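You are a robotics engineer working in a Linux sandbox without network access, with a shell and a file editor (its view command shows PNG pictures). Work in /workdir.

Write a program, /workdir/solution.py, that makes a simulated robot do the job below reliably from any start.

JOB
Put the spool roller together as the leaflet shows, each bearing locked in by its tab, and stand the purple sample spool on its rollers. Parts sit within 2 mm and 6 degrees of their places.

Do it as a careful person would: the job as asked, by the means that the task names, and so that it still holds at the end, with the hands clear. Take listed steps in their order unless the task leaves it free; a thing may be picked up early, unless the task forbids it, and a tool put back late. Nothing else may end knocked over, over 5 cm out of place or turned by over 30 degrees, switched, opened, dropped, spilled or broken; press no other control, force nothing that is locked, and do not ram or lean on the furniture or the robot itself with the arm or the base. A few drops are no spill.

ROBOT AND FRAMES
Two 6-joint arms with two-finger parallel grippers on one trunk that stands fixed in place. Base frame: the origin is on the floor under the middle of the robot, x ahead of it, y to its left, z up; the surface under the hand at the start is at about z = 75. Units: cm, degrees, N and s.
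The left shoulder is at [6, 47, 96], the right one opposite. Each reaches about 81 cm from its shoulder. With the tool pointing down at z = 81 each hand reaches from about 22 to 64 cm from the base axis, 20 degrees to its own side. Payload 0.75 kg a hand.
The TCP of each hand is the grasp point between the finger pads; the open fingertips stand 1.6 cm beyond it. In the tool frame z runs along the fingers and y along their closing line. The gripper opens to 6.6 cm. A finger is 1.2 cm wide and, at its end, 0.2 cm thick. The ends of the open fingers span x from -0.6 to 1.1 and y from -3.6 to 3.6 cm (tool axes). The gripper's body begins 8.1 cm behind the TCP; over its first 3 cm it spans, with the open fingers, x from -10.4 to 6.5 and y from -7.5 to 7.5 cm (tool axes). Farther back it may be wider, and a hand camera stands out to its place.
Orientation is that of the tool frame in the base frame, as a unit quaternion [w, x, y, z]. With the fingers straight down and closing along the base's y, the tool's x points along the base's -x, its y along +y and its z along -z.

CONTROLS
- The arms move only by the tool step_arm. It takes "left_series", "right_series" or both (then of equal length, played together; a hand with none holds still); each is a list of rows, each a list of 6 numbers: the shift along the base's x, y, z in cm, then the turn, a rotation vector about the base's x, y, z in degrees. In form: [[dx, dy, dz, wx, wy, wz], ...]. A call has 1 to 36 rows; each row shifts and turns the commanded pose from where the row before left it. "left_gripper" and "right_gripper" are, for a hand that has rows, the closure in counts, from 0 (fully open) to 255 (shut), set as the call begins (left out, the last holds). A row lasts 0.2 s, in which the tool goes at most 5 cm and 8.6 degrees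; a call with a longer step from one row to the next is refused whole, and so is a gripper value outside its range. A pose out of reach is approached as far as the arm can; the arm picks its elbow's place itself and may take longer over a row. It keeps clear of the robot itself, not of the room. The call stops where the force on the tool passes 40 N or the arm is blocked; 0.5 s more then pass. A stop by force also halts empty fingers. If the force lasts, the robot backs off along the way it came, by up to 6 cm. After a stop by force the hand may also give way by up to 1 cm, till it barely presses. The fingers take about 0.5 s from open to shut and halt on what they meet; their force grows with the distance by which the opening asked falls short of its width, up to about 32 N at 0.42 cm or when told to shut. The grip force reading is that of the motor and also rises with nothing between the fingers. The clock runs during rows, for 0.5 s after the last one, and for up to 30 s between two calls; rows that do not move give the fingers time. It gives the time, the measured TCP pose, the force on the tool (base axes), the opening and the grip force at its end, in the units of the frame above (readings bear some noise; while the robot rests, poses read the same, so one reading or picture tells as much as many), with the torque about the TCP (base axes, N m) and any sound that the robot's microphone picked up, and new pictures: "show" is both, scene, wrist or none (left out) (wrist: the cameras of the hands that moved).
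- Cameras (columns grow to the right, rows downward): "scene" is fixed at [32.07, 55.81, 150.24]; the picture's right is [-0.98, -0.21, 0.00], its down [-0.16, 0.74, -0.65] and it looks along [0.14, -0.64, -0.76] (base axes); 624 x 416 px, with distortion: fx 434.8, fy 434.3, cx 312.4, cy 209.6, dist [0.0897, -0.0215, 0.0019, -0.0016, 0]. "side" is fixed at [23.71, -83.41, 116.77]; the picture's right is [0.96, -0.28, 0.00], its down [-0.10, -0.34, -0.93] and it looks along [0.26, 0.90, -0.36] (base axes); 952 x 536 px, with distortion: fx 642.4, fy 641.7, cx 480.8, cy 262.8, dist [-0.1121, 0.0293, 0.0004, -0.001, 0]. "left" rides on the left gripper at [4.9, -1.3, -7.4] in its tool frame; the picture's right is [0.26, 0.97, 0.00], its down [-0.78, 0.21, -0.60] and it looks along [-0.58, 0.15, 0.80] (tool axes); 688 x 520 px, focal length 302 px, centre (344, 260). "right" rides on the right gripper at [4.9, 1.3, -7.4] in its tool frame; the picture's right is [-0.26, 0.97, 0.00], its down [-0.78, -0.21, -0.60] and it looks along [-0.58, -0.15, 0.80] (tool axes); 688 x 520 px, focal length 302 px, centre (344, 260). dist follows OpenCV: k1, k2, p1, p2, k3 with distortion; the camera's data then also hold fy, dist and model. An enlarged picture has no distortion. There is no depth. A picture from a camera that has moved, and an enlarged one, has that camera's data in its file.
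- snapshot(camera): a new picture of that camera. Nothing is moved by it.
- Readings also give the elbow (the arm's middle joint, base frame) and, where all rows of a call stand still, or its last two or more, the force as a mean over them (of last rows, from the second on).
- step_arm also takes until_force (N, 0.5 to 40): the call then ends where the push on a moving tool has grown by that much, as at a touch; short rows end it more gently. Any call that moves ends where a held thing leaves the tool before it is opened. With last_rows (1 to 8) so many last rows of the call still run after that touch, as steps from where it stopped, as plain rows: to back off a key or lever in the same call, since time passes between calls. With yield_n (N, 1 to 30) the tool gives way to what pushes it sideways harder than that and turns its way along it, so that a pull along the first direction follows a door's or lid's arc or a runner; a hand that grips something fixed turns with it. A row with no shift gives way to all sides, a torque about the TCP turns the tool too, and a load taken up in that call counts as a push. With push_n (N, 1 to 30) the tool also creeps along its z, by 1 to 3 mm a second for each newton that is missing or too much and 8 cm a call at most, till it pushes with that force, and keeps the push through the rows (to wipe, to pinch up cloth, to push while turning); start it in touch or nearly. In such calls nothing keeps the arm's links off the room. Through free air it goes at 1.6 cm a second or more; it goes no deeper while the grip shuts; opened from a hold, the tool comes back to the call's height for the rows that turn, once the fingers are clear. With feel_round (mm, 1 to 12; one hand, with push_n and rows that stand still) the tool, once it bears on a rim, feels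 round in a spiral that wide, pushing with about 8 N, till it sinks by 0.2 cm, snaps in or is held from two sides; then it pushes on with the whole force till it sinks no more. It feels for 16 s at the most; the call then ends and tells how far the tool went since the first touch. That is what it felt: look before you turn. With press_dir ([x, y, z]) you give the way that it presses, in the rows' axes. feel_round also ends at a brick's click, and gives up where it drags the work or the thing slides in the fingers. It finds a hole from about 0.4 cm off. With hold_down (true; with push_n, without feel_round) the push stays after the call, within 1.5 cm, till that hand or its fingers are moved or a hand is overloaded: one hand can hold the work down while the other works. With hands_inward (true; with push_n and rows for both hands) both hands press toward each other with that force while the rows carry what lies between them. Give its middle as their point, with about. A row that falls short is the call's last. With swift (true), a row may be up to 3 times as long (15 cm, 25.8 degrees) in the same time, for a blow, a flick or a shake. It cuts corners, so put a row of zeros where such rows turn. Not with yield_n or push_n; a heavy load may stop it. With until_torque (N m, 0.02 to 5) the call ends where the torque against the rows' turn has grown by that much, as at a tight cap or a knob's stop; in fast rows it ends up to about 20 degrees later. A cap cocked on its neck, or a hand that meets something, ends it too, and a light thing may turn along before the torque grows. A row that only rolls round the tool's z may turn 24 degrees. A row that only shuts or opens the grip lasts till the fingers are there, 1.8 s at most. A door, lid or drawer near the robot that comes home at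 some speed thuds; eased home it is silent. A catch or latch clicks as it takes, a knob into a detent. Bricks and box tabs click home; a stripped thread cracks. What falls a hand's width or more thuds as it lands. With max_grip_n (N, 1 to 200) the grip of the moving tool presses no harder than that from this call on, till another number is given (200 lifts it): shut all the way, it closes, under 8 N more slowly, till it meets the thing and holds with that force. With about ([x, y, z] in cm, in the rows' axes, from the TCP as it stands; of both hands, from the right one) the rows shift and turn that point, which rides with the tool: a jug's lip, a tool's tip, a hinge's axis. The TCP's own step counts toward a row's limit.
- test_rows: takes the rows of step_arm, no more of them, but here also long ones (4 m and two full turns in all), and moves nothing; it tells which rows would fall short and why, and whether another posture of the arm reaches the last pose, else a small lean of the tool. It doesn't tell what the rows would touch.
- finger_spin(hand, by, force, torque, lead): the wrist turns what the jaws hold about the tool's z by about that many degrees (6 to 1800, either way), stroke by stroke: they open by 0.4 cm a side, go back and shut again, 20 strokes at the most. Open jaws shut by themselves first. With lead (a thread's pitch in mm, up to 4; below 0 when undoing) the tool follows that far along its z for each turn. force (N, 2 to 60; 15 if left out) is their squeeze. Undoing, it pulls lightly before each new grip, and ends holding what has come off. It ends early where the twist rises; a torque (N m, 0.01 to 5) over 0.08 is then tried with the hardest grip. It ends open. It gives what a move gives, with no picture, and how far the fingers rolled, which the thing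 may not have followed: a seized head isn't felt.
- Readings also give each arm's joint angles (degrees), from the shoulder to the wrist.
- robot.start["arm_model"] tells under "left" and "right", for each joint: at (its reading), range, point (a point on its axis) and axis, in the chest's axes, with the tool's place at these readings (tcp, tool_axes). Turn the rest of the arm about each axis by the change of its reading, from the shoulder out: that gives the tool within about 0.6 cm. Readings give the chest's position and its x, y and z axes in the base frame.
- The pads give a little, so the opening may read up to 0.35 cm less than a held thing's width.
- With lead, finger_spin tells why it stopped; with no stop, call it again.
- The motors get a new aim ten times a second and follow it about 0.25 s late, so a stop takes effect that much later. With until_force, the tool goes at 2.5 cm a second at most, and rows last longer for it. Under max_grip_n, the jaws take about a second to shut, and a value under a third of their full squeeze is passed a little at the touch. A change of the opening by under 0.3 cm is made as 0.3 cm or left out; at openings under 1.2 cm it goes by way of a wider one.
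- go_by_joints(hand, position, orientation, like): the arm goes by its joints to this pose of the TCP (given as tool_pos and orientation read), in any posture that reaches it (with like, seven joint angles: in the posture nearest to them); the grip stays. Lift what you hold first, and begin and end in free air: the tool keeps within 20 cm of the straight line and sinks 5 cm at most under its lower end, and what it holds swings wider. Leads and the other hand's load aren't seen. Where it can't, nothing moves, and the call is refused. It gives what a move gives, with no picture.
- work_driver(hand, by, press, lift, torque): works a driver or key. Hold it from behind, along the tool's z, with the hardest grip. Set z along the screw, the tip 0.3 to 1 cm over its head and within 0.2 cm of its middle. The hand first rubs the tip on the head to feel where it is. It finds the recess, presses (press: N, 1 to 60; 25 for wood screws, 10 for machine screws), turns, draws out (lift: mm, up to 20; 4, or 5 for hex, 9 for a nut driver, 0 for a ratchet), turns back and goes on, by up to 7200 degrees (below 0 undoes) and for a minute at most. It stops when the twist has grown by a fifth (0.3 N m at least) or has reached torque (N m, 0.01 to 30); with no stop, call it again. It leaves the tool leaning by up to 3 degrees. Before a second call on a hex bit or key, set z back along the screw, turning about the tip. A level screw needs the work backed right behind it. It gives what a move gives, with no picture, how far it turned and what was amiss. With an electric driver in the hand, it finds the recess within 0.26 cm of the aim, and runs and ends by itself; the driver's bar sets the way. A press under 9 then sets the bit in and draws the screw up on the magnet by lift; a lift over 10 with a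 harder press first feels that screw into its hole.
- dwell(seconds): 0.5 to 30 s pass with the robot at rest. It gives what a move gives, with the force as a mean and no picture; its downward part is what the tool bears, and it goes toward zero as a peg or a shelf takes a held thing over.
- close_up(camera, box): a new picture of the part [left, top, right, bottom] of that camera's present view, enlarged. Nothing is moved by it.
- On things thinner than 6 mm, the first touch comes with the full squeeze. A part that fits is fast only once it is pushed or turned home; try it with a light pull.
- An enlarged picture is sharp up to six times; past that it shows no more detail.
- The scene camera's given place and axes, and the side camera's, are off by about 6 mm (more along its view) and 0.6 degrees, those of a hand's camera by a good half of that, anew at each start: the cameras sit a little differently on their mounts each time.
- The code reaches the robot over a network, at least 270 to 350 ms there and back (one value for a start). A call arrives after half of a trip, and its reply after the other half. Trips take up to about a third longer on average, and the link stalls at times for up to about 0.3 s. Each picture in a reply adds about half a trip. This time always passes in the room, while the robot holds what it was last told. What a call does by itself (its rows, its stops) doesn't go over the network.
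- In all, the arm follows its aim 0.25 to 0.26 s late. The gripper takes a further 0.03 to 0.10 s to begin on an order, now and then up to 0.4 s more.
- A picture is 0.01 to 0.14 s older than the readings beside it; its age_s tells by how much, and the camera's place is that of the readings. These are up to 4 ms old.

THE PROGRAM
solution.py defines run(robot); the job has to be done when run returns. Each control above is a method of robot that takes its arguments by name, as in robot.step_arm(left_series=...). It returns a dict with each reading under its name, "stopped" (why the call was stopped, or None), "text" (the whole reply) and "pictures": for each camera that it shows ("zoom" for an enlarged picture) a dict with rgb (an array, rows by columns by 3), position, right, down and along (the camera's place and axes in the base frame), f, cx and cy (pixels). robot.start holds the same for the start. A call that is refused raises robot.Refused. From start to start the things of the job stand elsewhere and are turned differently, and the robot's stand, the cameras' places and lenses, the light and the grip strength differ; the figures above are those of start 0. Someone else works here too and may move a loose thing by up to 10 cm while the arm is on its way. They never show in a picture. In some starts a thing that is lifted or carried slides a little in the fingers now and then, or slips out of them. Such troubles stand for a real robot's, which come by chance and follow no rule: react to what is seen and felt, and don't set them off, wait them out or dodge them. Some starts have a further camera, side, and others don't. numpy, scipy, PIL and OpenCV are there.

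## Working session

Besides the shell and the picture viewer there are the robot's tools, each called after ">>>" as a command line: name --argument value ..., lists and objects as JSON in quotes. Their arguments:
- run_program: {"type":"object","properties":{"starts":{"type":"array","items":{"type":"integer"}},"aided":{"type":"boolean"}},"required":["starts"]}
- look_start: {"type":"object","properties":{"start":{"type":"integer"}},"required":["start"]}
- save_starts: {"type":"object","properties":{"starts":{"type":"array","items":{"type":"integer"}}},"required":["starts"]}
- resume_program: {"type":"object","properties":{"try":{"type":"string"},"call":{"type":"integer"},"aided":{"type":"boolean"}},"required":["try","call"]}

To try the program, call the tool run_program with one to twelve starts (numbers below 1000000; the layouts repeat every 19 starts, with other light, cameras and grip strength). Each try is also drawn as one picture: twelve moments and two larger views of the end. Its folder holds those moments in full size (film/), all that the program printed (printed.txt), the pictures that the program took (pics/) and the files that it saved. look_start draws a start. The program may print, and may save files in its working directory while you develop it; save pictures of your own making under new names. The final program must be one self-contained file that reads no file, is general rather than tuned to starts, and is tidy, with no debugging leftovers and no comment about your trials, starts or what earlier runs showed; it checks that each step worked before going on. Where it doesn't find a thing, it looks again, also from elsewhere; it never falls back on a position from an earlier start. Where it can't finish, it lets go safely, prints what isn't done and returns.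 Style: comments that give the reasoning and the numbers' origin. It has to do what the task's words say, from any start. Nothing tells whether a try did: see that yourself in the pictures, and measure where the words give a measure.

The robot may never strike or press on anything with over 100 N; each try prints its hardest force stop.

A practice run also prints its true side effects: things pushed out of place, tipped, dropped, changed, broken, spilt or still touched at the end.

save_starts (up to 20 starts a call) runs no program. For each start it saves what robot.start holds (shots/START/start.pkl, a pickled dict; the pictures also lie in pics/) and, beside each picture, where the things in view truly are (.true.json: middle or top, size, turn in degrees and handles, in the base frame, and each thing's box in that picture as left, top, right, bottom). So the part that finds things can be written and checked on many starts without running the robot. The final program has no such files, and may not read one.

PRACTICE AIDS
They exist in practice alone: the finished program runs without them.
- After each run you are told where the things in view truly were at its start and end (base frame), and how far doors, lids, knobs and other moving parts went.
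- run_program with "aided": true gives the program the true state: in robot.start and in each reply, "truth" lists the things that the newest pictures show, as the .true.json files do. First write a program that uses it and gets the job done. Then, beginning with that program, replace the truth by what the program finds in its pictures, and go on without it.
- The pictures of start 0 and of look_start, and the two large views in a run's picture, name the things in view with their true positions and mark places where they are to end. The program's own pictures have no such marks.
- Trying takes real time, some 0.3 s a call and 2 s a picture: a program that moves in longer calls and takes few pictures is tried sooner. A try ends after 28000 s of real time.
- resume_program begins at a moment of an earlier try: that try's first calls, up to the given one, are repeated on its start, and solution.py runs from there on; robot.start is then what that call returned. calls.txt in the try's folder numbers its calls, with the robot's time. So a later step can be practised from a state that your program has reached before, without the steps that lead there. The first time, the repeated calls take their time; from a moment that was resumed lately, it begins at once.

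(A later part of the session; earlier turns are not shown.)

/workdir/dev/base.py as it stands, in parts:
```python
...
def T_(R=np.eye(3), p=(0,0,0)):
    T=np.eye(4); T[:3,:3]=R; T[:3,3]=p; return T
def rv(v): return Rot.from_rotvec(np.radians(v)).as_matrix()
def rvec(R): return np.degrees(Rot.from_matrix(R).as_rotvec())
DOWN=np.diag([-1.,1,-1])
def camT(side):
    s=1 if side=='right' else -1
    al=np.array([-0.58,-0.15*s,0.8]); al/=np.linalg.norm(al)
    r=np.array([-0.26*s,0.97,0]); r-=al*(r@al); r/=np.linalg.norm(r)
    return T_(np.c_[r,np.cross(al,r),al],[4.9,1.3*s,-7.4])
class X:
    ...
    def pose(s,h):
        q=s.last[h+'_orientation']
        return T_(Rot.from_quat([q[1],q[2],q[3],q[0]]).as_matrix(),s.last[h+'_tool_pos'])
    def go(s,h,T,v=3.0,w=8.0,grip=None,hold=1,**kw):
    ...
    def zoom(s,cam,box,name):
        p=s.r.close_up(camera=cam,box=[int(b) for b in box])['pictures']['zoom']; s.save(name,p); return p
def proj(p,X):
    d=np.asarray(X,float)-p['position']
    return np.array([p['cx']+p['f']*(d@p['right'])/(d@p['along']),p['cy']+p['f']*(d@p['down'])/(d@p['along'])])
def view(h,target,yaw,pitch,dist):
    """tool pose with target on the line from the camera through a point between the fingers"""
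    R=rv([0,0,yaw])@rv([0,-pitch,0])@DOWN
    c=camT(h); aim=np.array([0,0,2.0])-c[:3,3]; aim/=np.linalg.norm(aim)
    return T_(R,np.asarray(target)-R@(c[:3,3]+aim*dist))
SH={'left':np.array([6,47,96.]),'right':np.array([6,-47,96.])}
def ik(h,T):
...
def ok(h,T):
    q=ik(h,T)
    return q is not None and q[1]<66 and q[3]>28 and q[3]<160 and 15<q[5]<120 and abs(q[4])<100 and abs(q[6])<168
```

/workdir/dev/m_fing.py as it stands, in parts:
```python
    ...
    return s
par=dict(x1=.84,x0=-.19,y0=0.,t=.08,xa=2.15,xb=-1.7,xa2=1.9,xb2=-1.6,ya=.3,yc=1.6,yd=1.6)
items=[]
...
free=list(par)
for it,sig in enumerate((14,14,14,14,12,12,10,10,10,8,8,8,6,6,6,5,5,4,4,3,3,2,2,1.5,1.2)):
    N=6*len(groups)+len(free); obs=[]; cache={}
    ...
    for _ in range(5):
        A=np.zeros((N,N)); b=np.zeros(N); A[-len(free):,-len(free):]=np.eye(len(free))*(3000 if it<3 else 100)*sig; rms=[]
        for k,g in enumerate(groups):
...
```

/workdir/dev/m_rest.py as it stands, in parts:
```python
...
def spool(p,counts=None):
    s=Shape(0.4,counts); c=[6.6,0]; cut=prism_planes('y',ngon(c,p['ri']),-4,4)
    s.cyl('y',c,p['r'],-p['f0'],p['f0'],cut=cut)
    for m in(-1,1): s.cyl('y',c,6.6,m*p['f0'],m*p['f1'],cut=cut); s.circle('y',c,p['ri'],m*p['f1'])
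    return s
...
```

View /tmp/m.png

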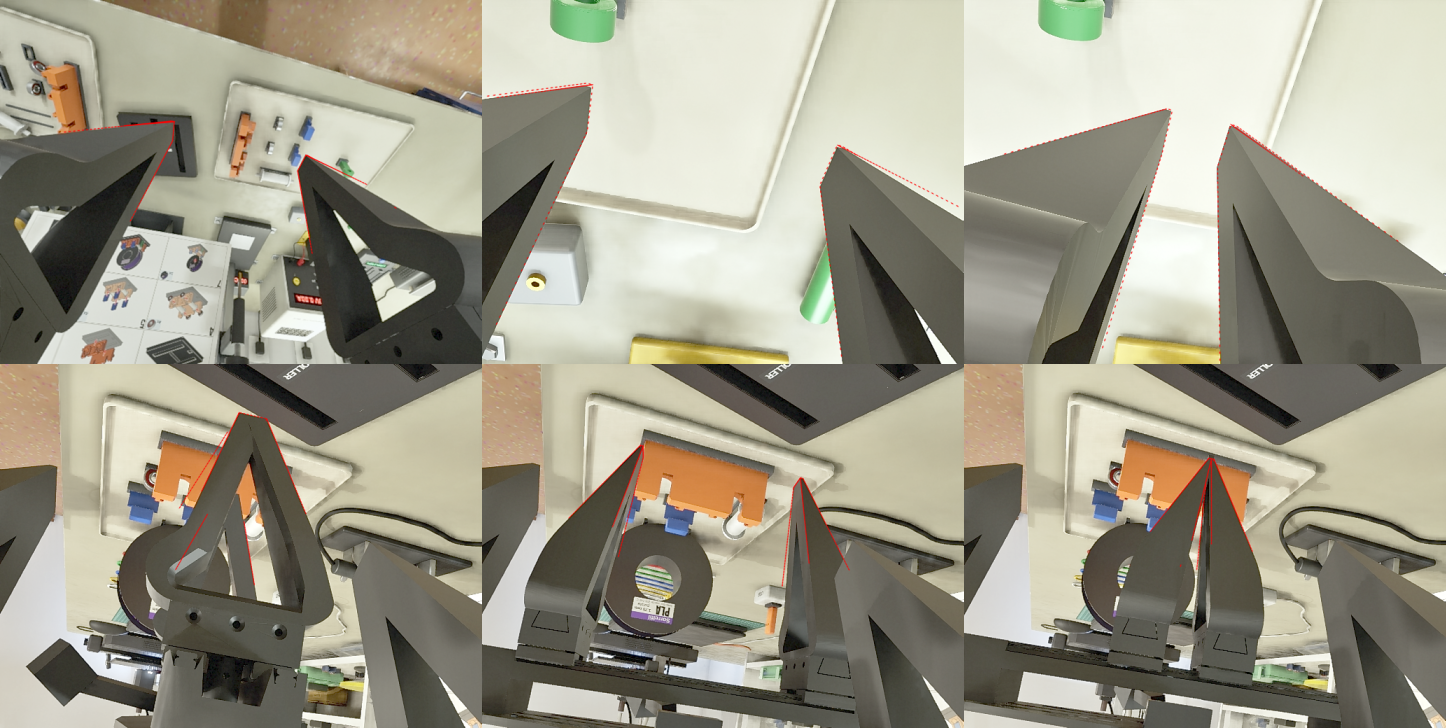

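```bash
cd /workdir/dev; sed -i 's/xa=2.15,xb=-1.7,xa2=1.9,xb2=-1.6,ya=.3,yc=1.6,yd=1.6/xa=1.6,xb=-1.6,xa2=1.6,xb2=-1.6,ya=.37,yc=1.98,yd=1.95/; s/(14,14,14,14,12,12,10,10,10,8,8,8,6,6,6,5,5,4,4,3,3,2,2,1.5,1.2)/(14,14,14,12,12,10,10,8,8,6,6,5,5,4,4,3,3,2,2,1.5,1.2)/; s/3000 if it<3 else 100/30000 if it<10 else 100/' m_fing.py; python3 m_fing.py | tail -4
```

```text
[0.53 0.28 0.37 0.34 0.32 0.28 0.3  0.25 0.31 0.27 0.85 0.31 0.3  0.35 0.39 0.33 0.28 0.36 0.37 0.28 0.42 0.35 0.31 0.89 0.27 0.24 0.37 0.41 0.38 0.25 0.3
 0.26 0.41 0.41 0.37 0.22 0.64 0.23 1.1  0.86 0.77 0.68 0.73 1.03 0.23 0.2  0.3  0.25 0.45 0.6  0.34 0.23]
{'x1': 0.849, 'x0': -0.145, 'y0': -0.003, 't': 0.155, 'xa': 1.639, 'xb': -1.628, 'xa2': 1.647, 'xb2': -1.696, 'ya': 0.403, 'yc': 2.024, 'yd': 1.969}
[-0.03  0.01 -0.03 -0.01 -0.03  0.05] [0.18 0.19 0.31 0.06 0.06 0.17] [0.43 0.44 0.81 0.14 0.15 0.39]
```

View /tmp/m.png

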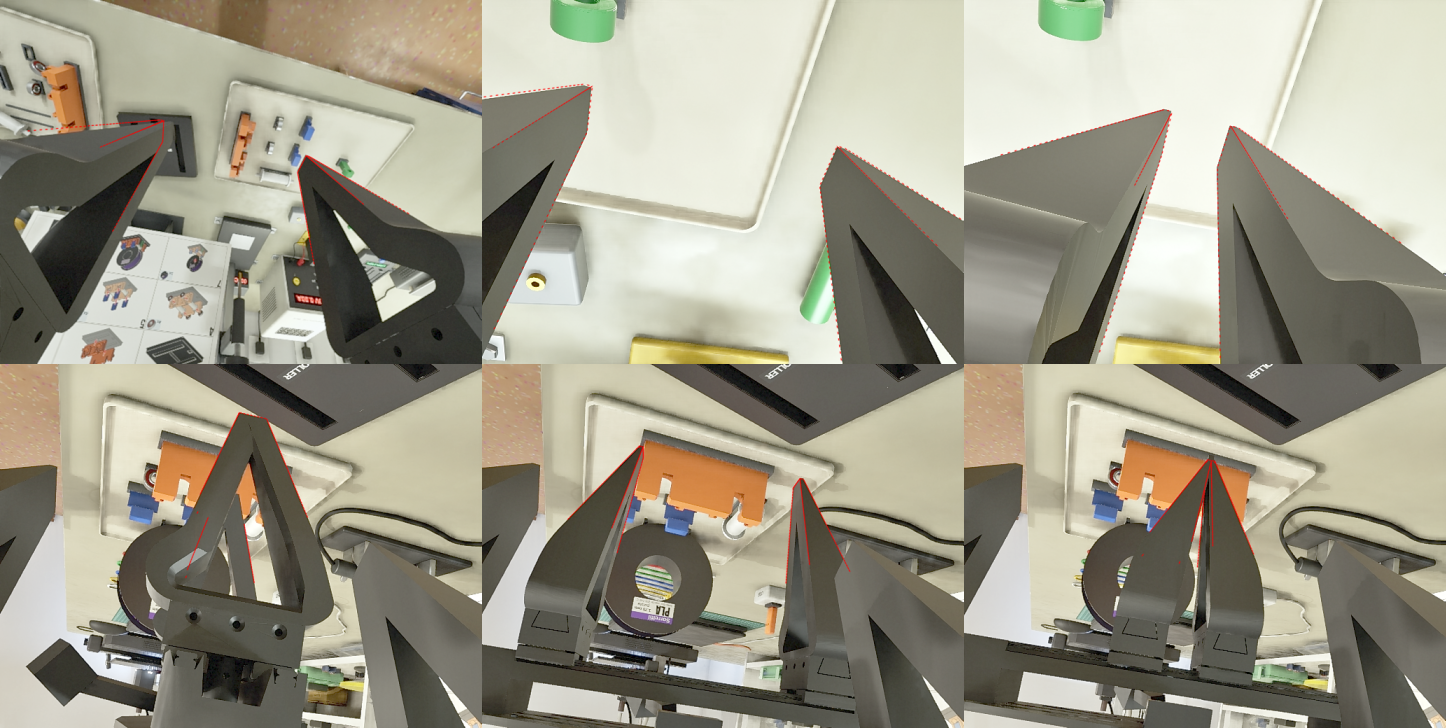

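```bash
cd /workdir
cat > dev/e4.py <<'E'
def fk(h,q):
    s=1 if h=='right' else -1
    A=rv([0,0,s*q[0]]); B=A@rv([0,q[1]+q[3],0]); R=B@rv([0,0,s*q[4]])@rv([0,q[5],0])@rv([0,0,s*q[6]])
    return T_(R,SH[h]+A@rv([0,q[1]+11.31,0])@[0,0,30.594]+B@[0,0,30.]+20*R[:,2])
def run(robot):
    x=X(robot)
    tr={}
    for t in robot.start['truth']: tr.setdefault(t['name'],[]).append(np.array(t['centre']))
    for k in tr: tr[k].sort(key=lambda c:-c[1])
    B=tr['roller base'][0]
    if B[1]>5:
        h='left'; x.go('right',T_(DOWN,[35,-30,104])); x.go(h,T_(rv([35,0,0]).T@DOWN,[45,8,86]),hold=3)
        def rep(name,f,n):
            print(name); P=[]
            for i in range(n):
                x.last=f(i); P.append(np.r_[x.pose(h)[:3,3],ik(h,x.pose(h))[[0,1,3,4,5,6]],x.last[h+'_contact_force'],x.last['t']])
            print(np.array(P)-np.r_[P[0][:9],0,0,0,P[0][-1]])
        z=[0]*6
        rep('dwell',lambda i:robot.dwell(seconds=0.5),5)
        rep('zero1',lambda i:robot.step_arm(left_series=[z]),10)
        rep('zero8',lambda i:robot.step_arm(left_series=[z]*8),6)
        rep('other',lambda i:robot.step_arm(right_series=[z]),4)
        rep('down',lambda i:robot.step_arm(left_series=[[0,0,-.2,0,0,0]]),14)
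        rep('downuf',lambda i:robot.step_arm(left_series=[[0,0,-.2,0,0,0]],until_force=20),6)
        print(x.last['text'])
        for T in [T_(DOWN,[xx,30,zz]) for xx in(14,18,22,26,30) for zz in(77,82)]+[T_(rv([0,-40,0])@DOWN,[xx,30,77]) for xx in(26,30,34,38)]:
            C=x.pose(h); U=T.copy(); U[2,3]=95
            r=robot.test_rows(left_series=[list(np.r_[U[:3,3]-C[:3,3],rvec(U[:3,:3]@C[:3,:3].T)]),[0,0,T[2,3]-95,0,0,0]]); print(T[:3,3],r['text'], list(r))
        return
    rng=np.random.default_rng(0)
    for h,F in (('left',tr['side frame'][0]),('right',tr['side frame'][1])):
        o='left' if h=='right' else 'right'; s=1 if h=='left' else -1
        x.go(o,T_(DOWN,[30,-35*s,104])); vs=[]
        for yaw in np.linspace(-170,70,16)*s:
            for _ in range(200):
                T=view(h,F,yaw,rng.uniform(-30,35),rng.uniform(16,36))
                if ok(h,T) and T[2,3]>(86 if h=='left' else 92) and ik(h,T)[5]>25 and abs(ik(h,T)[4])<70: vs.append(T); break
        for i,T in enumerate(vs):
            x.go(h,T,hold=2); dist=np.linalg.norm((T@camT(h))[:3,3]-F)
            C=x.pose(h)@camT(h); u=proj(dict(position=C[:3,3],right=C[:3,0],down=C[:3,1],along=C[:3,2],f=302,cx=344,cy=260),F); r=7*302/dist
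            x.zoom(h,[max(0,u[0]-r*1.32),max(0,u[1]-r),min(688,u[0]+r*1.32),min(520,u[1]+r)],f'{h}{i}z')
E
cat dev/base.py dev/e4.py > solution.py
```

```text
(no output)
```

>>> run_program --starts '[1,8,0]' --aided true

```text
start 1: the program ran to its end; ended at 71 s after 61 calls; force stops 0; side effects: none; picture: runs/006_start1/film.png
truly, at the start (base frame, cm): roller base middle [55.2, 6.9, 75.7], turned 79.0 degrees; side frame middle [45.3, 22.1, 77.9], turned 88.0 degrees; roller middle [51.8, 30.2, 76.7], turned -92.0 degrees; small bearing middle [40.5, 27.6, 76.5], turned -92.0 degrees; locking tab middle [40.2, 32.4, 77.2], turned -92.0 degrees; small bearing middle [45.5, 27.4, 76.5], turned -92.0 degrees; locking tab middle [45.7, 32.2, 77.2], turned -92.0 degrees; side frame middle [46.4, -9.5, 77.9], turned -86.0 degrees; roller middle [53.1, -17.5, 76.7], turned -86.0 degrees; small bearing middle [41.7, -15.2, 76.5], turned -86.0 degrees; locking tab middle [41.6, -20.0, 77.2], turned -86.0 degrees; small bearing middle [45.7, -16.8, 76.5], turned 98.0 degrees; locking tab middle [48.8, -24.0, 75.9], turned -21.0 degrees; filament guide middle [46.0, 42.4, 77.7], turned -92.0 degrees; sample spool middle [47.9, -30.6, 82.0], turned -86.0 degrees; roller tray middle [45.7, 34.4, 75.6], turned -92.0 degrees
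truly, at the end (base frame, cm): roller base middle [55.2, 6.9, 75.7], turned 79.0 degrees; side frame middle [45.3, 22.1, 77.9], turned 88.0 degrees; roller middle [51.8, 30.2, 76.7], turned -92.0 degrees; small bearing middle [40.5, 27.6, 76.5], turned -92.0 degrees; locking tab middle [40.2, 32.4, 77.2], turned -92.0 degrees; small bearing middle [45.5, 27.4, 76.5], turned -92.0 degrees; locking tab middle [45.7, 32.2, 77.2], turned -92.0 degrees; side frame middle [46.4, -9.5, 77.9], turned -86.0 degrees; roller middle [53.1, -17.5, 76.7], turned -86.0 degrees; small bearing middle [41.7, -15.2, 76.5], turned -86.0 degrees; locking tab middle [41.6, -20.0, 77.2], turned -86.0 degrees; small bearing middle [45.7, -16.8, 76.5], turned 98.0 degrees; locking tab middle [48.8, -24.0, 75.9], turned -21.0 degrees; filament guide middle [46.0, 42.4, 77.7], turned -92.0 degrees; sample spool middle [47.9, -30.6, 82.0], turned -86.0 degrees; roller tray middle [45.7, 34.4, 75.6], turned -92.0 degrees
ce: 0.1
right_joint angles: [30.2, -4.2, 0.0, 98.1, 0.6, 86.2, 30.4]
right_elbow: [9.32, -45.1, 126.39]
left joints allow a turn about the tool's z of: [180.0, -170.0]
chest position: [-0.01, 0.01, 96.01]
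chest axes: [[1.0, 0.0, 0.0], [0.0, 1.0, 0.0], [0.0, 0.0, 1.0]]
[14. 30. 77.] left hand would fall short: row 2 (row 2: the arm would meet the robot's body; short by 7.9 cm and 0.0 degrees; no clear posture reaches the last pose from here) ['stopped', 'text', 'left hand would fall short', 'truth', 'pictures']
[14. 30. 82.] left hand would fall short: row 2 (row 2: the arm would meet the robot's body; short by 2.8 cm and 0.0 degrees; no clear posture reaches the last pose from here) ['stopped', 'text', 'left hand would fall short', 'truth', 'pictures']
[18. 30. 77.] left hand would fall short: row 2 (row 2: the arm would meet the robot's body; short by 7.9 cm and 0.0 degrees; no clear posture reaches the last pose from here) ['stopped', 'text', 'left hand would fall short', 'truth', 'pictures']
[18. 30. 82.] left hand would fall short: row 2 (row 2: the arm would meet the robot's body; short by 2.8 cm and 0.0 degrees; no clear posture reaches the last pose from here) ['stopped', 'text', 'left hand would fall short', 'truth', 'pictures']
[22. 30. 77.] every row is in reach ['stopped', 'text', 'every row is in reach', 'truth', 'pictures']
[22. 30. 82.] every row is in reach ['stopped', 'text', 'every row is in reach', 'truth', 'pictures']
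[26. 30. 77.] every row is in reach ['stopped', 'text', 'every row is in reach', 'truth', 'pictures']
[26. 30. 82.] every row is in reach ['stopped', 'text', 'every row is in reach', 'truth', 'pictures']
[30. 30. 77.] every row is in reach ['stopped', 'text', 'every row is in reach', 'truth', 'pictures']
[30. 30. 82.] every row is in reach ['stopped', 'text', 'every row is in reach', 'truth', 'pictures']
[26. 30. 77.] left hand would fall short: row 2 (row 2: the arm would meet the robot's body; short by 4.5 cm and 0.0 degrees; no clear posture reaches the last pose from here; it does with the tool turned by [0.0, 30.0, 0.0] degrees about the base axes) ['stopped', 'text', 'left hand would fall short', 'truth', 'pictures']
[30. 30. 77.] every row is in reach ['stopped', 'text', 'every row is in reach', 'truth', 'pictures']
[34. 30. 77.] every row is in reach ['stopped', 'text', 'every row is in reach', 'truth', 'pictures']
[38. 30. 77.] every row is in reach ['stopped', 'text', 'every row is in reach', 'truth', 'pictures']

start 8: the program ran to its end; ended at 94 s after 66 calls; force stops 0; side effects: none; picture: runs/006_start8/film.png
truly, at the start (base frame, cm): roller base middle [43.4, -0.5, 75.7], turned -92.0 degrees; side frame middle [34.6, 12.4, 77.9], turned 91.0 degrees; roller middle [40.7, 20.9, 76.7], turned -89.0 degrees; small bearing middle [29.5, 17.7, 76.5], turned -89.0 degrees; locking tab middle [28.9, 22.5, 77.2], turned -89.0 degrees; small bearing middle [34.5, 17.8, 76.5], turned -89.0 degrees; locking tab middle [34.4, 22.6, 77.2], turned -89.0 degrees; side frame middle [36.8, -14.2, 77.9], turned -90.0 degrees; roller middle [43.0, -22.5, 76.7], turned -90.0 degrees; small bearing middle [31.8, -19.5, 76.5], turned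 -90.0 degrees; locking tab middle [31.3, -24.3, 77.2], turned -90.0 degrees; small bearing middle [39.3, -20.9, 76.5], turned 76.0 degrees; locking tab middle [33.9, -29.0, 75.9], turned 160.0 degrees; filament guide middle [34.2, 32.8, 77.7], turned -89.0 degrees; sample spool middle [36.9, -35.3, 82.0], turned -90.0 degrees; spool tray middle [36.8, -26.5, 75.6], turned -90.0 degrees
truly, at the end (base frame, cm): roller base middle [43.4, -0.5, 75.7], turned -92.0 degrees; side frame middle [34.6, 12.4, 77.9], turned 91.0 degrees; roller middle [40.7, 20.9, 76.7], turned -89.0 degrees; small bearing middle [29.5, 17.7, 76.5], turned -89.0 degrees; locking tab middle [28.9, 22.5, 77.2], turned -89.0 degrees; small bearing middle [34.5, 17.8, 76.5], turned -89.0 degrees; locking tab middle [34.4, 22.6, 77.2], turned -89.0 degrees; side frame middle [36.8, -14.2, 77.9], turned -90.0 degrees; roller middle [43.0, -22.5, 76.7], turned -90.0 degrees; small bearing middle [31.8, -19.5, 76.5], turned -90.0 degrees; locking tab middle [31.3, -24.3, 77.2], turned -90.0 degrees; small bearing middle [39.3, -20.9, 76.5], turned 76.0 degrees; locking tab middle [33.9, -29.0, 75.9], turned 160.0 degrees; filament guide middle [34.2, 32.8, 77.7], turned -89.0 degrees; sample spool middle [36.9, -35.3, 82.0], turned -90.0 degrees; roller tray middle [34.4, 24.8, 75.6], turned -89.0 degrees
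truly, parts that move: brass insert slides from 0 (shut) to 3 (open) mm: 0 at the start, 0 to 0 on the way, 0 at the end
t t 56.2 cmd [ 44.98 -18.5  101.02] err [-0.07 -0.31 -0.13] [-1.58  2.15 -0.64] F [-4.6, -3.6, -1.5] J [37.3, 24.6, 0.0, 65.3, -3.4, 89.8, -132.2] gap 6.6
right t 58.6 cmd [ 38.76 -17.56  97.08] err [ 0.02  0.13 -0.66] [-1.53  2.74  0.05] F [3.6, 3.8, 1.1] J [48.2, 16.7, 0.0, 87.2, -14.1, 75.3, -102.7] gap 6.6
right t 60.9 cmd [ 35.24 -16.39 101.5 ] err [-0.12 -0.15 -0.93] [-1.84  2.62 -0.11] F [0.2, 0.5, -2.4] J [57.0, 16.0, 0.0, 82.4, -23.0, 88.8, -79.7] gap 6.6
right t 63.5 cmd [ 39.63 -23.61  98.72] err [ 0.02  0.11 -0.15] [-0.74  2.18 -0.42] F [2.4, 2.6, 1.8] J [35.0, 12.5, 0.0, 88.0, -0.1, 81.7, -86.6] gap 6.6
right t 66.0 cmd [ 34.87 -14.95  96.5 ] err [-0.31 -0.03 -0.2 ] [-0.22  1.84 -0.27] F [-2.4, -4.1, -1.4] J [56.0, 26.5, 0.0, 74.3, -16.9, 96.2, -49.4] gap 6.6
right t 68.3 cmd [ 34.52 -19.26  97.68] err [-0.13  0.28 -0.54] [-0.53  2.06  0.3 ] F [3.3, 3.4, -0.1] J [47.6, 15.8, 0.0, 86.8, -6.0, 87.1, -42.1] gap 6.6
right t 70.7 cmd [ 32.93 -17.03 103.39] err [-0.11 -0.15  0.11] [ 0.35  1.22 -0.31] F [-3.5, -4.4, -2.2] J [50.8, 19.5, 0.0, 69.9, -5.7, 106.8, -24.1] gap 6.6
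right t 73.4 cmd [ 26.34 -25.46  98.42] err [-0.07  0.23  0.06] [0.35 0.68 0.66] F [2.5, 2.9, 1.4] J [44.8, -16.2, 0.0, 122.4, 3.7, 63.5, -15.1] gap 6.6
right t 75.8 cmd [ 26.91 -19.11 101.65] err [-0.09 -0.34 -0.03] [ 0.3   0.58 -0.02] F [-2.2, -2.8, -1.5] J [52.4, -1.1, 0.0, 99.7, 0.9, 82.8, 10.2] gap 6.6
right t 78.1 cmd [ 21.33 -18.33  99.64] err [-0.05 -0.05  0.4 ] [-0.01  0.3   0.35] F [1.3, 2.9, 0.1] J [65.8, -10.4, 0.0, 113.6, -6.8, 69.0, 41.4] gap 6.6
right t 80.5 cmd [ 25.33 -13.62  97.61] err [-0.39 -0.52  0.19] [-0.17  0.02  0.44] F [-1.7, -3.1, -1.6] J [61.9, 4.0, 0.0, 101.0, -3.7, 72.4, 52.4] gap 6.6
right t 82.8 cmd [ 28.97 -10.93  97.97] err [-0.25 -0.36  0.18] [-0.06 -0.41  0.38] F [-3.0, -4.6, -1.4] J [56.4, 14.4, 0.0, 86.0, 2.3, 80.8, 61.6] gap 6.6
right t 85.3 cmd [22.12 -5.12 97.  ] err [-0.28 -0.35 -0.14] [-0.54 -0.64  0.41] F [-1.2, -5.0, -0.6] J [76.5, 19.6, 0.0, 82.5, -16.9, 81.1, 101.1] gap 6.6
right t 88.3 cmd [ 37.54 -11.7   99.42] err [-0.14 -0.03 -0.15] [-1.27 -0.59 -0.63] F [-4.4, -3.4, -1.5] J [39.7, 25.9, 0.0, 68.9, 20.8, 90.3, 77.6] gap 6.6
right t 90.6 cmd [ 39.94 -13.85 102.07] err [ 0.22  0.05 -0.91] [-1.59  0.24 -0.05] F [4.7, 3.0, 0.4] J [32.9, 23.9, 0.0, 70.3, 27.8, 88.7, 85.9] gap 6.6
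right t 93.0 cmd [ 38.82 -10.93 104.17] err [-0.11 -0.06 -1.33] [-2.3   0.85 -0.16] F [0.7, -0.7, -1.9] J [40.5, 21.5, 0.0, 68.4, 17.9, 85.1, 110.2] gap 6.6

start 0: the program ran to its end; ended at 94 s after 66 calls; force stops 0; side effects: none; picture: runs/006_start0/film.png
truly, at the start (base frame, cm): roller base middle [52.6, -4.0, 75.7], turned -78.0 degrees; side frame middle [47.2, 10.9, 77.9], turned 91.0 degrees; roller middle [53.2, 19.4, 76.7], turned -89.0 degrees; small bearing middle [42.0, 16.1, 76.5], turned -89.0 degrees; locking tab middle [41.4, 20.9, 77.2], turned -89.0 degrees; small bearing middle [47.0, 16.3, 76.5], turned -89.0 degrees; locking tab middle [46.9, 21.1, 77.2], turned -89.0 degrees; side frame middle [46.5, -18.5, 77.9], turned -93.0 degrees; roller middle [53.3, -31.1, 76.7], turned -123.0 degrees; small bearing middle [42.8, -22.0, 76.5], turned -51.0 degrees; locking tab middle [42.3, -33.4, 75.9], turned 32.0 degrees; small bearing middle [46.3, -23.8, 76.5], turned -93.0 degrees; locking tab middle [46.4, -33.1, 75.9], turned -10.0 degrees; filament guide middle [46.7, 31.3, 77.7], turned -89.0 degrees; sample spool middle [45.5, -39.6, 82.0], turned -93.0 degrees; spool tray middle [45.9, -30.8, 75.6], turned -93.0 degrees
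truly, at the end (base frame, cm): roller base middle [52.6, -4.0, 75.7], turned -78.0 degrees; side frame middle [47.2, 10.9, 77.9], turned 91.0 degrees; roller middle [53.2, 19.4, 76.7], turned -89.0 degrees; small bearing middle [42.0, 16.1, 76.5], turned -89.0 degrees; locking tab middle [41.4, 20.9, 77.2], turned -89.0 degrees; small bearing middle [47.0, 16.3, 76.5], turned -89.0 degrees; locking tab middle [46.9, 21.1, 77.2], turned -89.0 degrees; side frame middle [46.5, -18.5, 77.9], turned -93.0 degrees; roller middle [53.3, -31.1, 76.7], turned -123.0 degrees; small bearing middle [42.8, -22.0, 76.5], turned -51.0 degrees; locking tab middle [42.3, -33.4, 75.9], turned 32.0 degrees; small bearing middle [46.3, -23.8, 76.5], turned -93.0 degrees; locking tab middle [46.4, -33.1, 75.9], turned -10.0 degrees; filament guide middle [46.7, 31.3, 77.7], turned -89.0 degrees; sample spool middle [45.5, -39.6, 82.0], turned -93.0 degrees; spool tray middle [45.9, -30.8, 75.6], turned -93.0 degrees
truly, parts that move: brass insert slides from 0 (shut) to 3 (open) mm: 0 at the start, 0 to 0 on the way, 0 at the end
ight t 56.1 cmd [ 51.09 -21.63  97.68] err [-0.29 -0.09 -0.4 ] [-1.47  2.53 -0.42] F [-5.9, -3.2, -0.7] J [32.2, 29.0, 0.0, 65.4, -7.2, 80.7, -136.8] gap 6.61
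right t 58.5 cmd [ 48.61 -22.8  103.39] err [ 0.17 -0.02 -0.92] [-1.36  3.2  -0.03] F [1.5, 0.1, -0.9] J [35.2, 23.0, 0.0, 66.1, -14.2, 86.0, -118.8] gap 6.61
right t 61.4 cmd [ 55.78 -30.76  98.42] err [-0.05  0.05 -0.26] [-0.32  2.63  0.32] F [-8.4, -1.8, -3.2] J [14.6, 45.6, 0.0, 35.0, 9.8, 107.8, -121.2] gap 6.61
right t 63.7 cmd [ 49.61 -29.09 101.65] err [ 0.18  0.04 -0.87] [-0.18  2.79  0.17] F [6.9, 1.7, 1.9] J [22.5, 25.3, 0.0, 64.4, -0.5, 92.7, -99.8] gap 6.61
right t 66.2 cmd [ 47.88 -34.46  99.64] err [ 0.09  0.24 -0.54] [0.21 2.72 0.49] F [4.6, 0.0, 0.3] J [11.9, 18.4, 0.0, 79.1, 11.0, 86.0, -95.5] gap 6.61
right t 68.5 cmd [ 43.94 -29.7   97.61] err [ 0.11  0.19 -0.4 ] [0.38 2.19 0.08] F [5.0, 2.1, 1.2] J [22.2, 13.3, 0.0, 89.7, 5.4, 77.3, -69.1] gap 6.61
right t 70.9 cmd [ 41.92 -25.64  97.97] err [-0.18 -0.18 -0.03] [ 0.42  1.72 -0.15] F [-3.9, -2.9, -0.6] J [31.1, 14.6, 0.0, 86.3, -0.9, 82.7, -42.8] gap 6.61
right t 73.5 cmd [ 35.01 -31.38  97.  ] err [0.04 0.23 0.09] [0.52 1.24 0.44] F [2.7, 1.5, 0.4] J [22.4, -10.2, 0.0, 120.3, 12.2, 58.3, -41.4] gap 6.61
right t 75.8 cmd [ 28.33 -30.81  92.67] err [-0.06  0.05  0.41] [0.47 0.72 0.73] F [2.8, 0.2, 1.4] J [31.6, -26.8, 0.0, 147.1, 12.3, 30.8, -19.8] gap 6.61
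right t 78.3 cmd [ 28.38 -24.12  95.04] err [-0.27 -0.35  0.09] [0.02 0.11 0.27] F [-2.3, -2.9, -1.0] J [51.3, -15.8, 0.0, 131.2, -12.8, 45.3, 32.5] gap 6.61
right t 81.3 cmd [ 42.56 -17.2   95.3 ] err [-0.35 -0.03 -0.12] [0.13 0.1  0.6 ] F [-5.0, -4.9, -0.5] J [36.9, 32.1, 0.0, 64.7, 5.9, 94.6, 26.2] gap 6.61
right t 83.7 cmd [ 36.37 -14.51 101.2 ] err [ 0.16  0.2  -0.59] [-0.49  0.64  0.28] F [3.6, 3.3, 1.4] J [46.5, 18.8, 0.0, 74.8, 1.1, 87.9, 52.1] gap 6.61
right t 86.3 cmd [ 43.02 -15.26  92.88] err [-0.34 -0.21 -0.15] [-0.53 -0.04  0.31] F [-5.0, -3.8, -1.5] J [38.1, 30.7, 0.0, 71.3, 6.3, 82.3, 58.6] gap 6.61
right t 88.8 cmd [ 40.03 -10.91  93.11] err [-0.2  -0.2  -0.77] [-1.45  0.48  0.45] F [-1.7, -1.4, -1.2] J [50.2, 30.5, 0.0, 72.4, -8.8, 78.2, 89.4] gap 6.61
right t 91.4 cmd [ 45.85 -14.79  92.8 ] err [-0.29 -0.12 -0.16] [-1.27 -0.04 -0.14] F [-5.1, -3.1, -0.6] J [35.0, 33.7, 0.0, 66.6, 10.4, 80.7, 87.5] gap 6.61
right t 93.8 cmd [45.18 -8.75 94.13] err [-0.17 -0.13 -0.35] [-1.61  0.21  0.45] F [-6.8, -6.4, -1.5] J [46.6, 46.6, 0.0, 41.0, -6.3, 96.3, 115.6] gap 6.61
```

```bash
cd /workdir; ls; ls dev runs; cat dev/base.py
```

```text
dev
pics
runs
shots
solution.py
start0
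t.py
dev:
a1.py
base.py
base_fit.pkl
bearing_fit.pkl
e1.py
e2.py
e3.py
e4.py
frame_fit.pkl
geo.py
guide_fit.pkl
m_fing.py
m_frame.py
m_rest.py
mont.py
roller_fit.pkl
shape.py
spool_fit.pkl
tab_fit.pkl

runs:
002_start0
003_start0
004_start1
004_start5
005_start1
005_start5
006_start0
006_start1
006_start8
import numpy as np, cv2, pickle, time
from scipy.spatial.transform import Rotation as Rot
np.set_printoptions(precision=2, suppress=True, linewidth=160)
def T_(R=np.eye(3), p=(0,0,0)):
    T=np.eye(4); T[:3,:3]=R; T[:3,3]=p; return T
def rv(v): return Rot.from_rotvec(np.radians(v)).as_matrix()
def rvec(R): return np.degrees(Rot.from_matrix(R).as_rotvec())
DOWN=np.diag([-1.,1,-1])
def camT(side):
    s=1 if side=='right' else -1
    al=np.array([-0.58,-0.15*s,0.8]); al/=np.linalg.norm(al)
    r=np.array([-0.26*s,0.97,0]); r-=al*(r@al); r/=np.linalg.norm(r)
    return T_(np.c_[r,np.cross(al,r),al],[4.9,1.3*s,-7.4])
class X:
    def __init__(s,robot):
        s.r=robot; s.last=robot.start; s.cmd={h:s.pose(h) for h in('left','right')}; s.n=0
    def pose(s,h):
        q=s.last[h+'_orientation']
        return T_(Rot.from_quat([q[1],q[2],q[3],q[0]]).as_matrix(),s.last[h+'_tool_pos'])
    def go(s,h,T,v=3.0,w=8.0,grip=None,hold=1,**kw):
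        C=s.cmd[h]; d=T[:3,3]-C[:3,3]; r=rvec(T[:3,:3]@C[:3,:3].T)
        n=int(max(1,np.ceil(np.linalg.norm(d)/v),np.ceil(np.linalg.norm(r)/w)))
        rows=[list(np.r_[d,r]/n)]*n+[[0]*6]*hold
        for i in range(0,len(rows),36):
            a={h+'_series':rows[i:i+36]}
            if grip is not None: a[h+'_gripper']=grip
            s.last=s.r.step_arm(**a,**kw)
            if s.last['stopped']: print('STOP',s.last['stopped']); break
        s.cmd[h]=T.copy()
        P=s.pose(h)
        print(h,'t',s.last['t'],'cmd',T[:3,3],'err',P[:3,3]-T[:3,3],rvec(P[:3,:3]@T[:3,:3].T),'F',s.last[h+'_contact_force'],'J',s.last[h+'_joint angles'],'gap',s.last[h+'_finger_gap'])
    def save(s,name,p,h=None):
        cv2.imwrite(name+'.png',p['rgb'][:,:,::-1])
        d={k:v for k,v in p.items() if k!='rgb'}
        d['read']={k:v for k,v in s.last.items() if k not in('pictures',)}
        pickle.dump(d,open(name+'.pkl','wb'))
    def snap(s,cam,name):
        p=s.r.snapshot(camera=cam)['pictures'][cam]; s.save(name,p); return p
    def zoom(s,cam,box,name):
        p=s.r.close_up(camera=cam,box=[int(b) for b in box])['pictures']['zoom']; s.save(name,p); return p
def proj(p,X):
    d=np.asarray(X,float)-p['position']
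    return np.array([p['cx']+p['f']*(d@p['right'])/(d@p['along']),p['cy']+p['f']*(d@p['down'])/(d@p['along'])])
def view(h,target,yaw,pitch,dist):
    """tool pose with target on the line from the camera through a point between the fingers"""
    R=rv([0,0,yaw])@rv([0,-pitch,0])@DOWN
    c=camT(h); aim=np.array([0,0,2.0])-c[:3,3]; aim/=np.linalg.norm(aim)
    return T_(R,np.asarray(target)-R@(c[:3,3]+aim*dist))
SH={'left':np.array([6,47,96.]),'right':np.array([6,-47,96.])}
def ik(h,T):
    W=T[:3,3]-20*T[:3,2]-SH[h]; hd=np.arctan2(W[1],W[0]); r=np.hypot(W[0],W[1]); d=np.hypot(r,W[2])
    L1,L2=30.594,30.0
    c=(d*d-L1*L1-L2*L2)/(2*L1*L2)
    if abs(c)>1: return None
    e=np.arccos(c); a=np.arctan2(r,W[2])-np.arctan2(L2*np.sin(e),L1+L2*c)
    q2=np.degrees(a)-11.31; q4=np.degrees(e)+11.31
    M=(rv([0,0,np.degrees(hd)])@rv([0,q2+q4,0])).T@T[:3,:3]
    q6=np.degrees(np.arccos(np.clip(M[2,2],-1,1))); a5=np.degrees(np.arctan2(M[1,2],M[0,2])); a7=np.degrees(np.arctan2(M[2,1],-M[2,0]))
    s=1 if h=='right' else -1
    return np.array([s*np.degrees(hd),q2,0,q4,s*a5,q6,s*a7])
def ok(h,T):
    q=ik(h,T)
    return q is not None and q[1]<66 and q[3]>28 and q[3]<160 and 15<q[5]<120 and abs(q[4])<100 and abs(q[6])<168
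```

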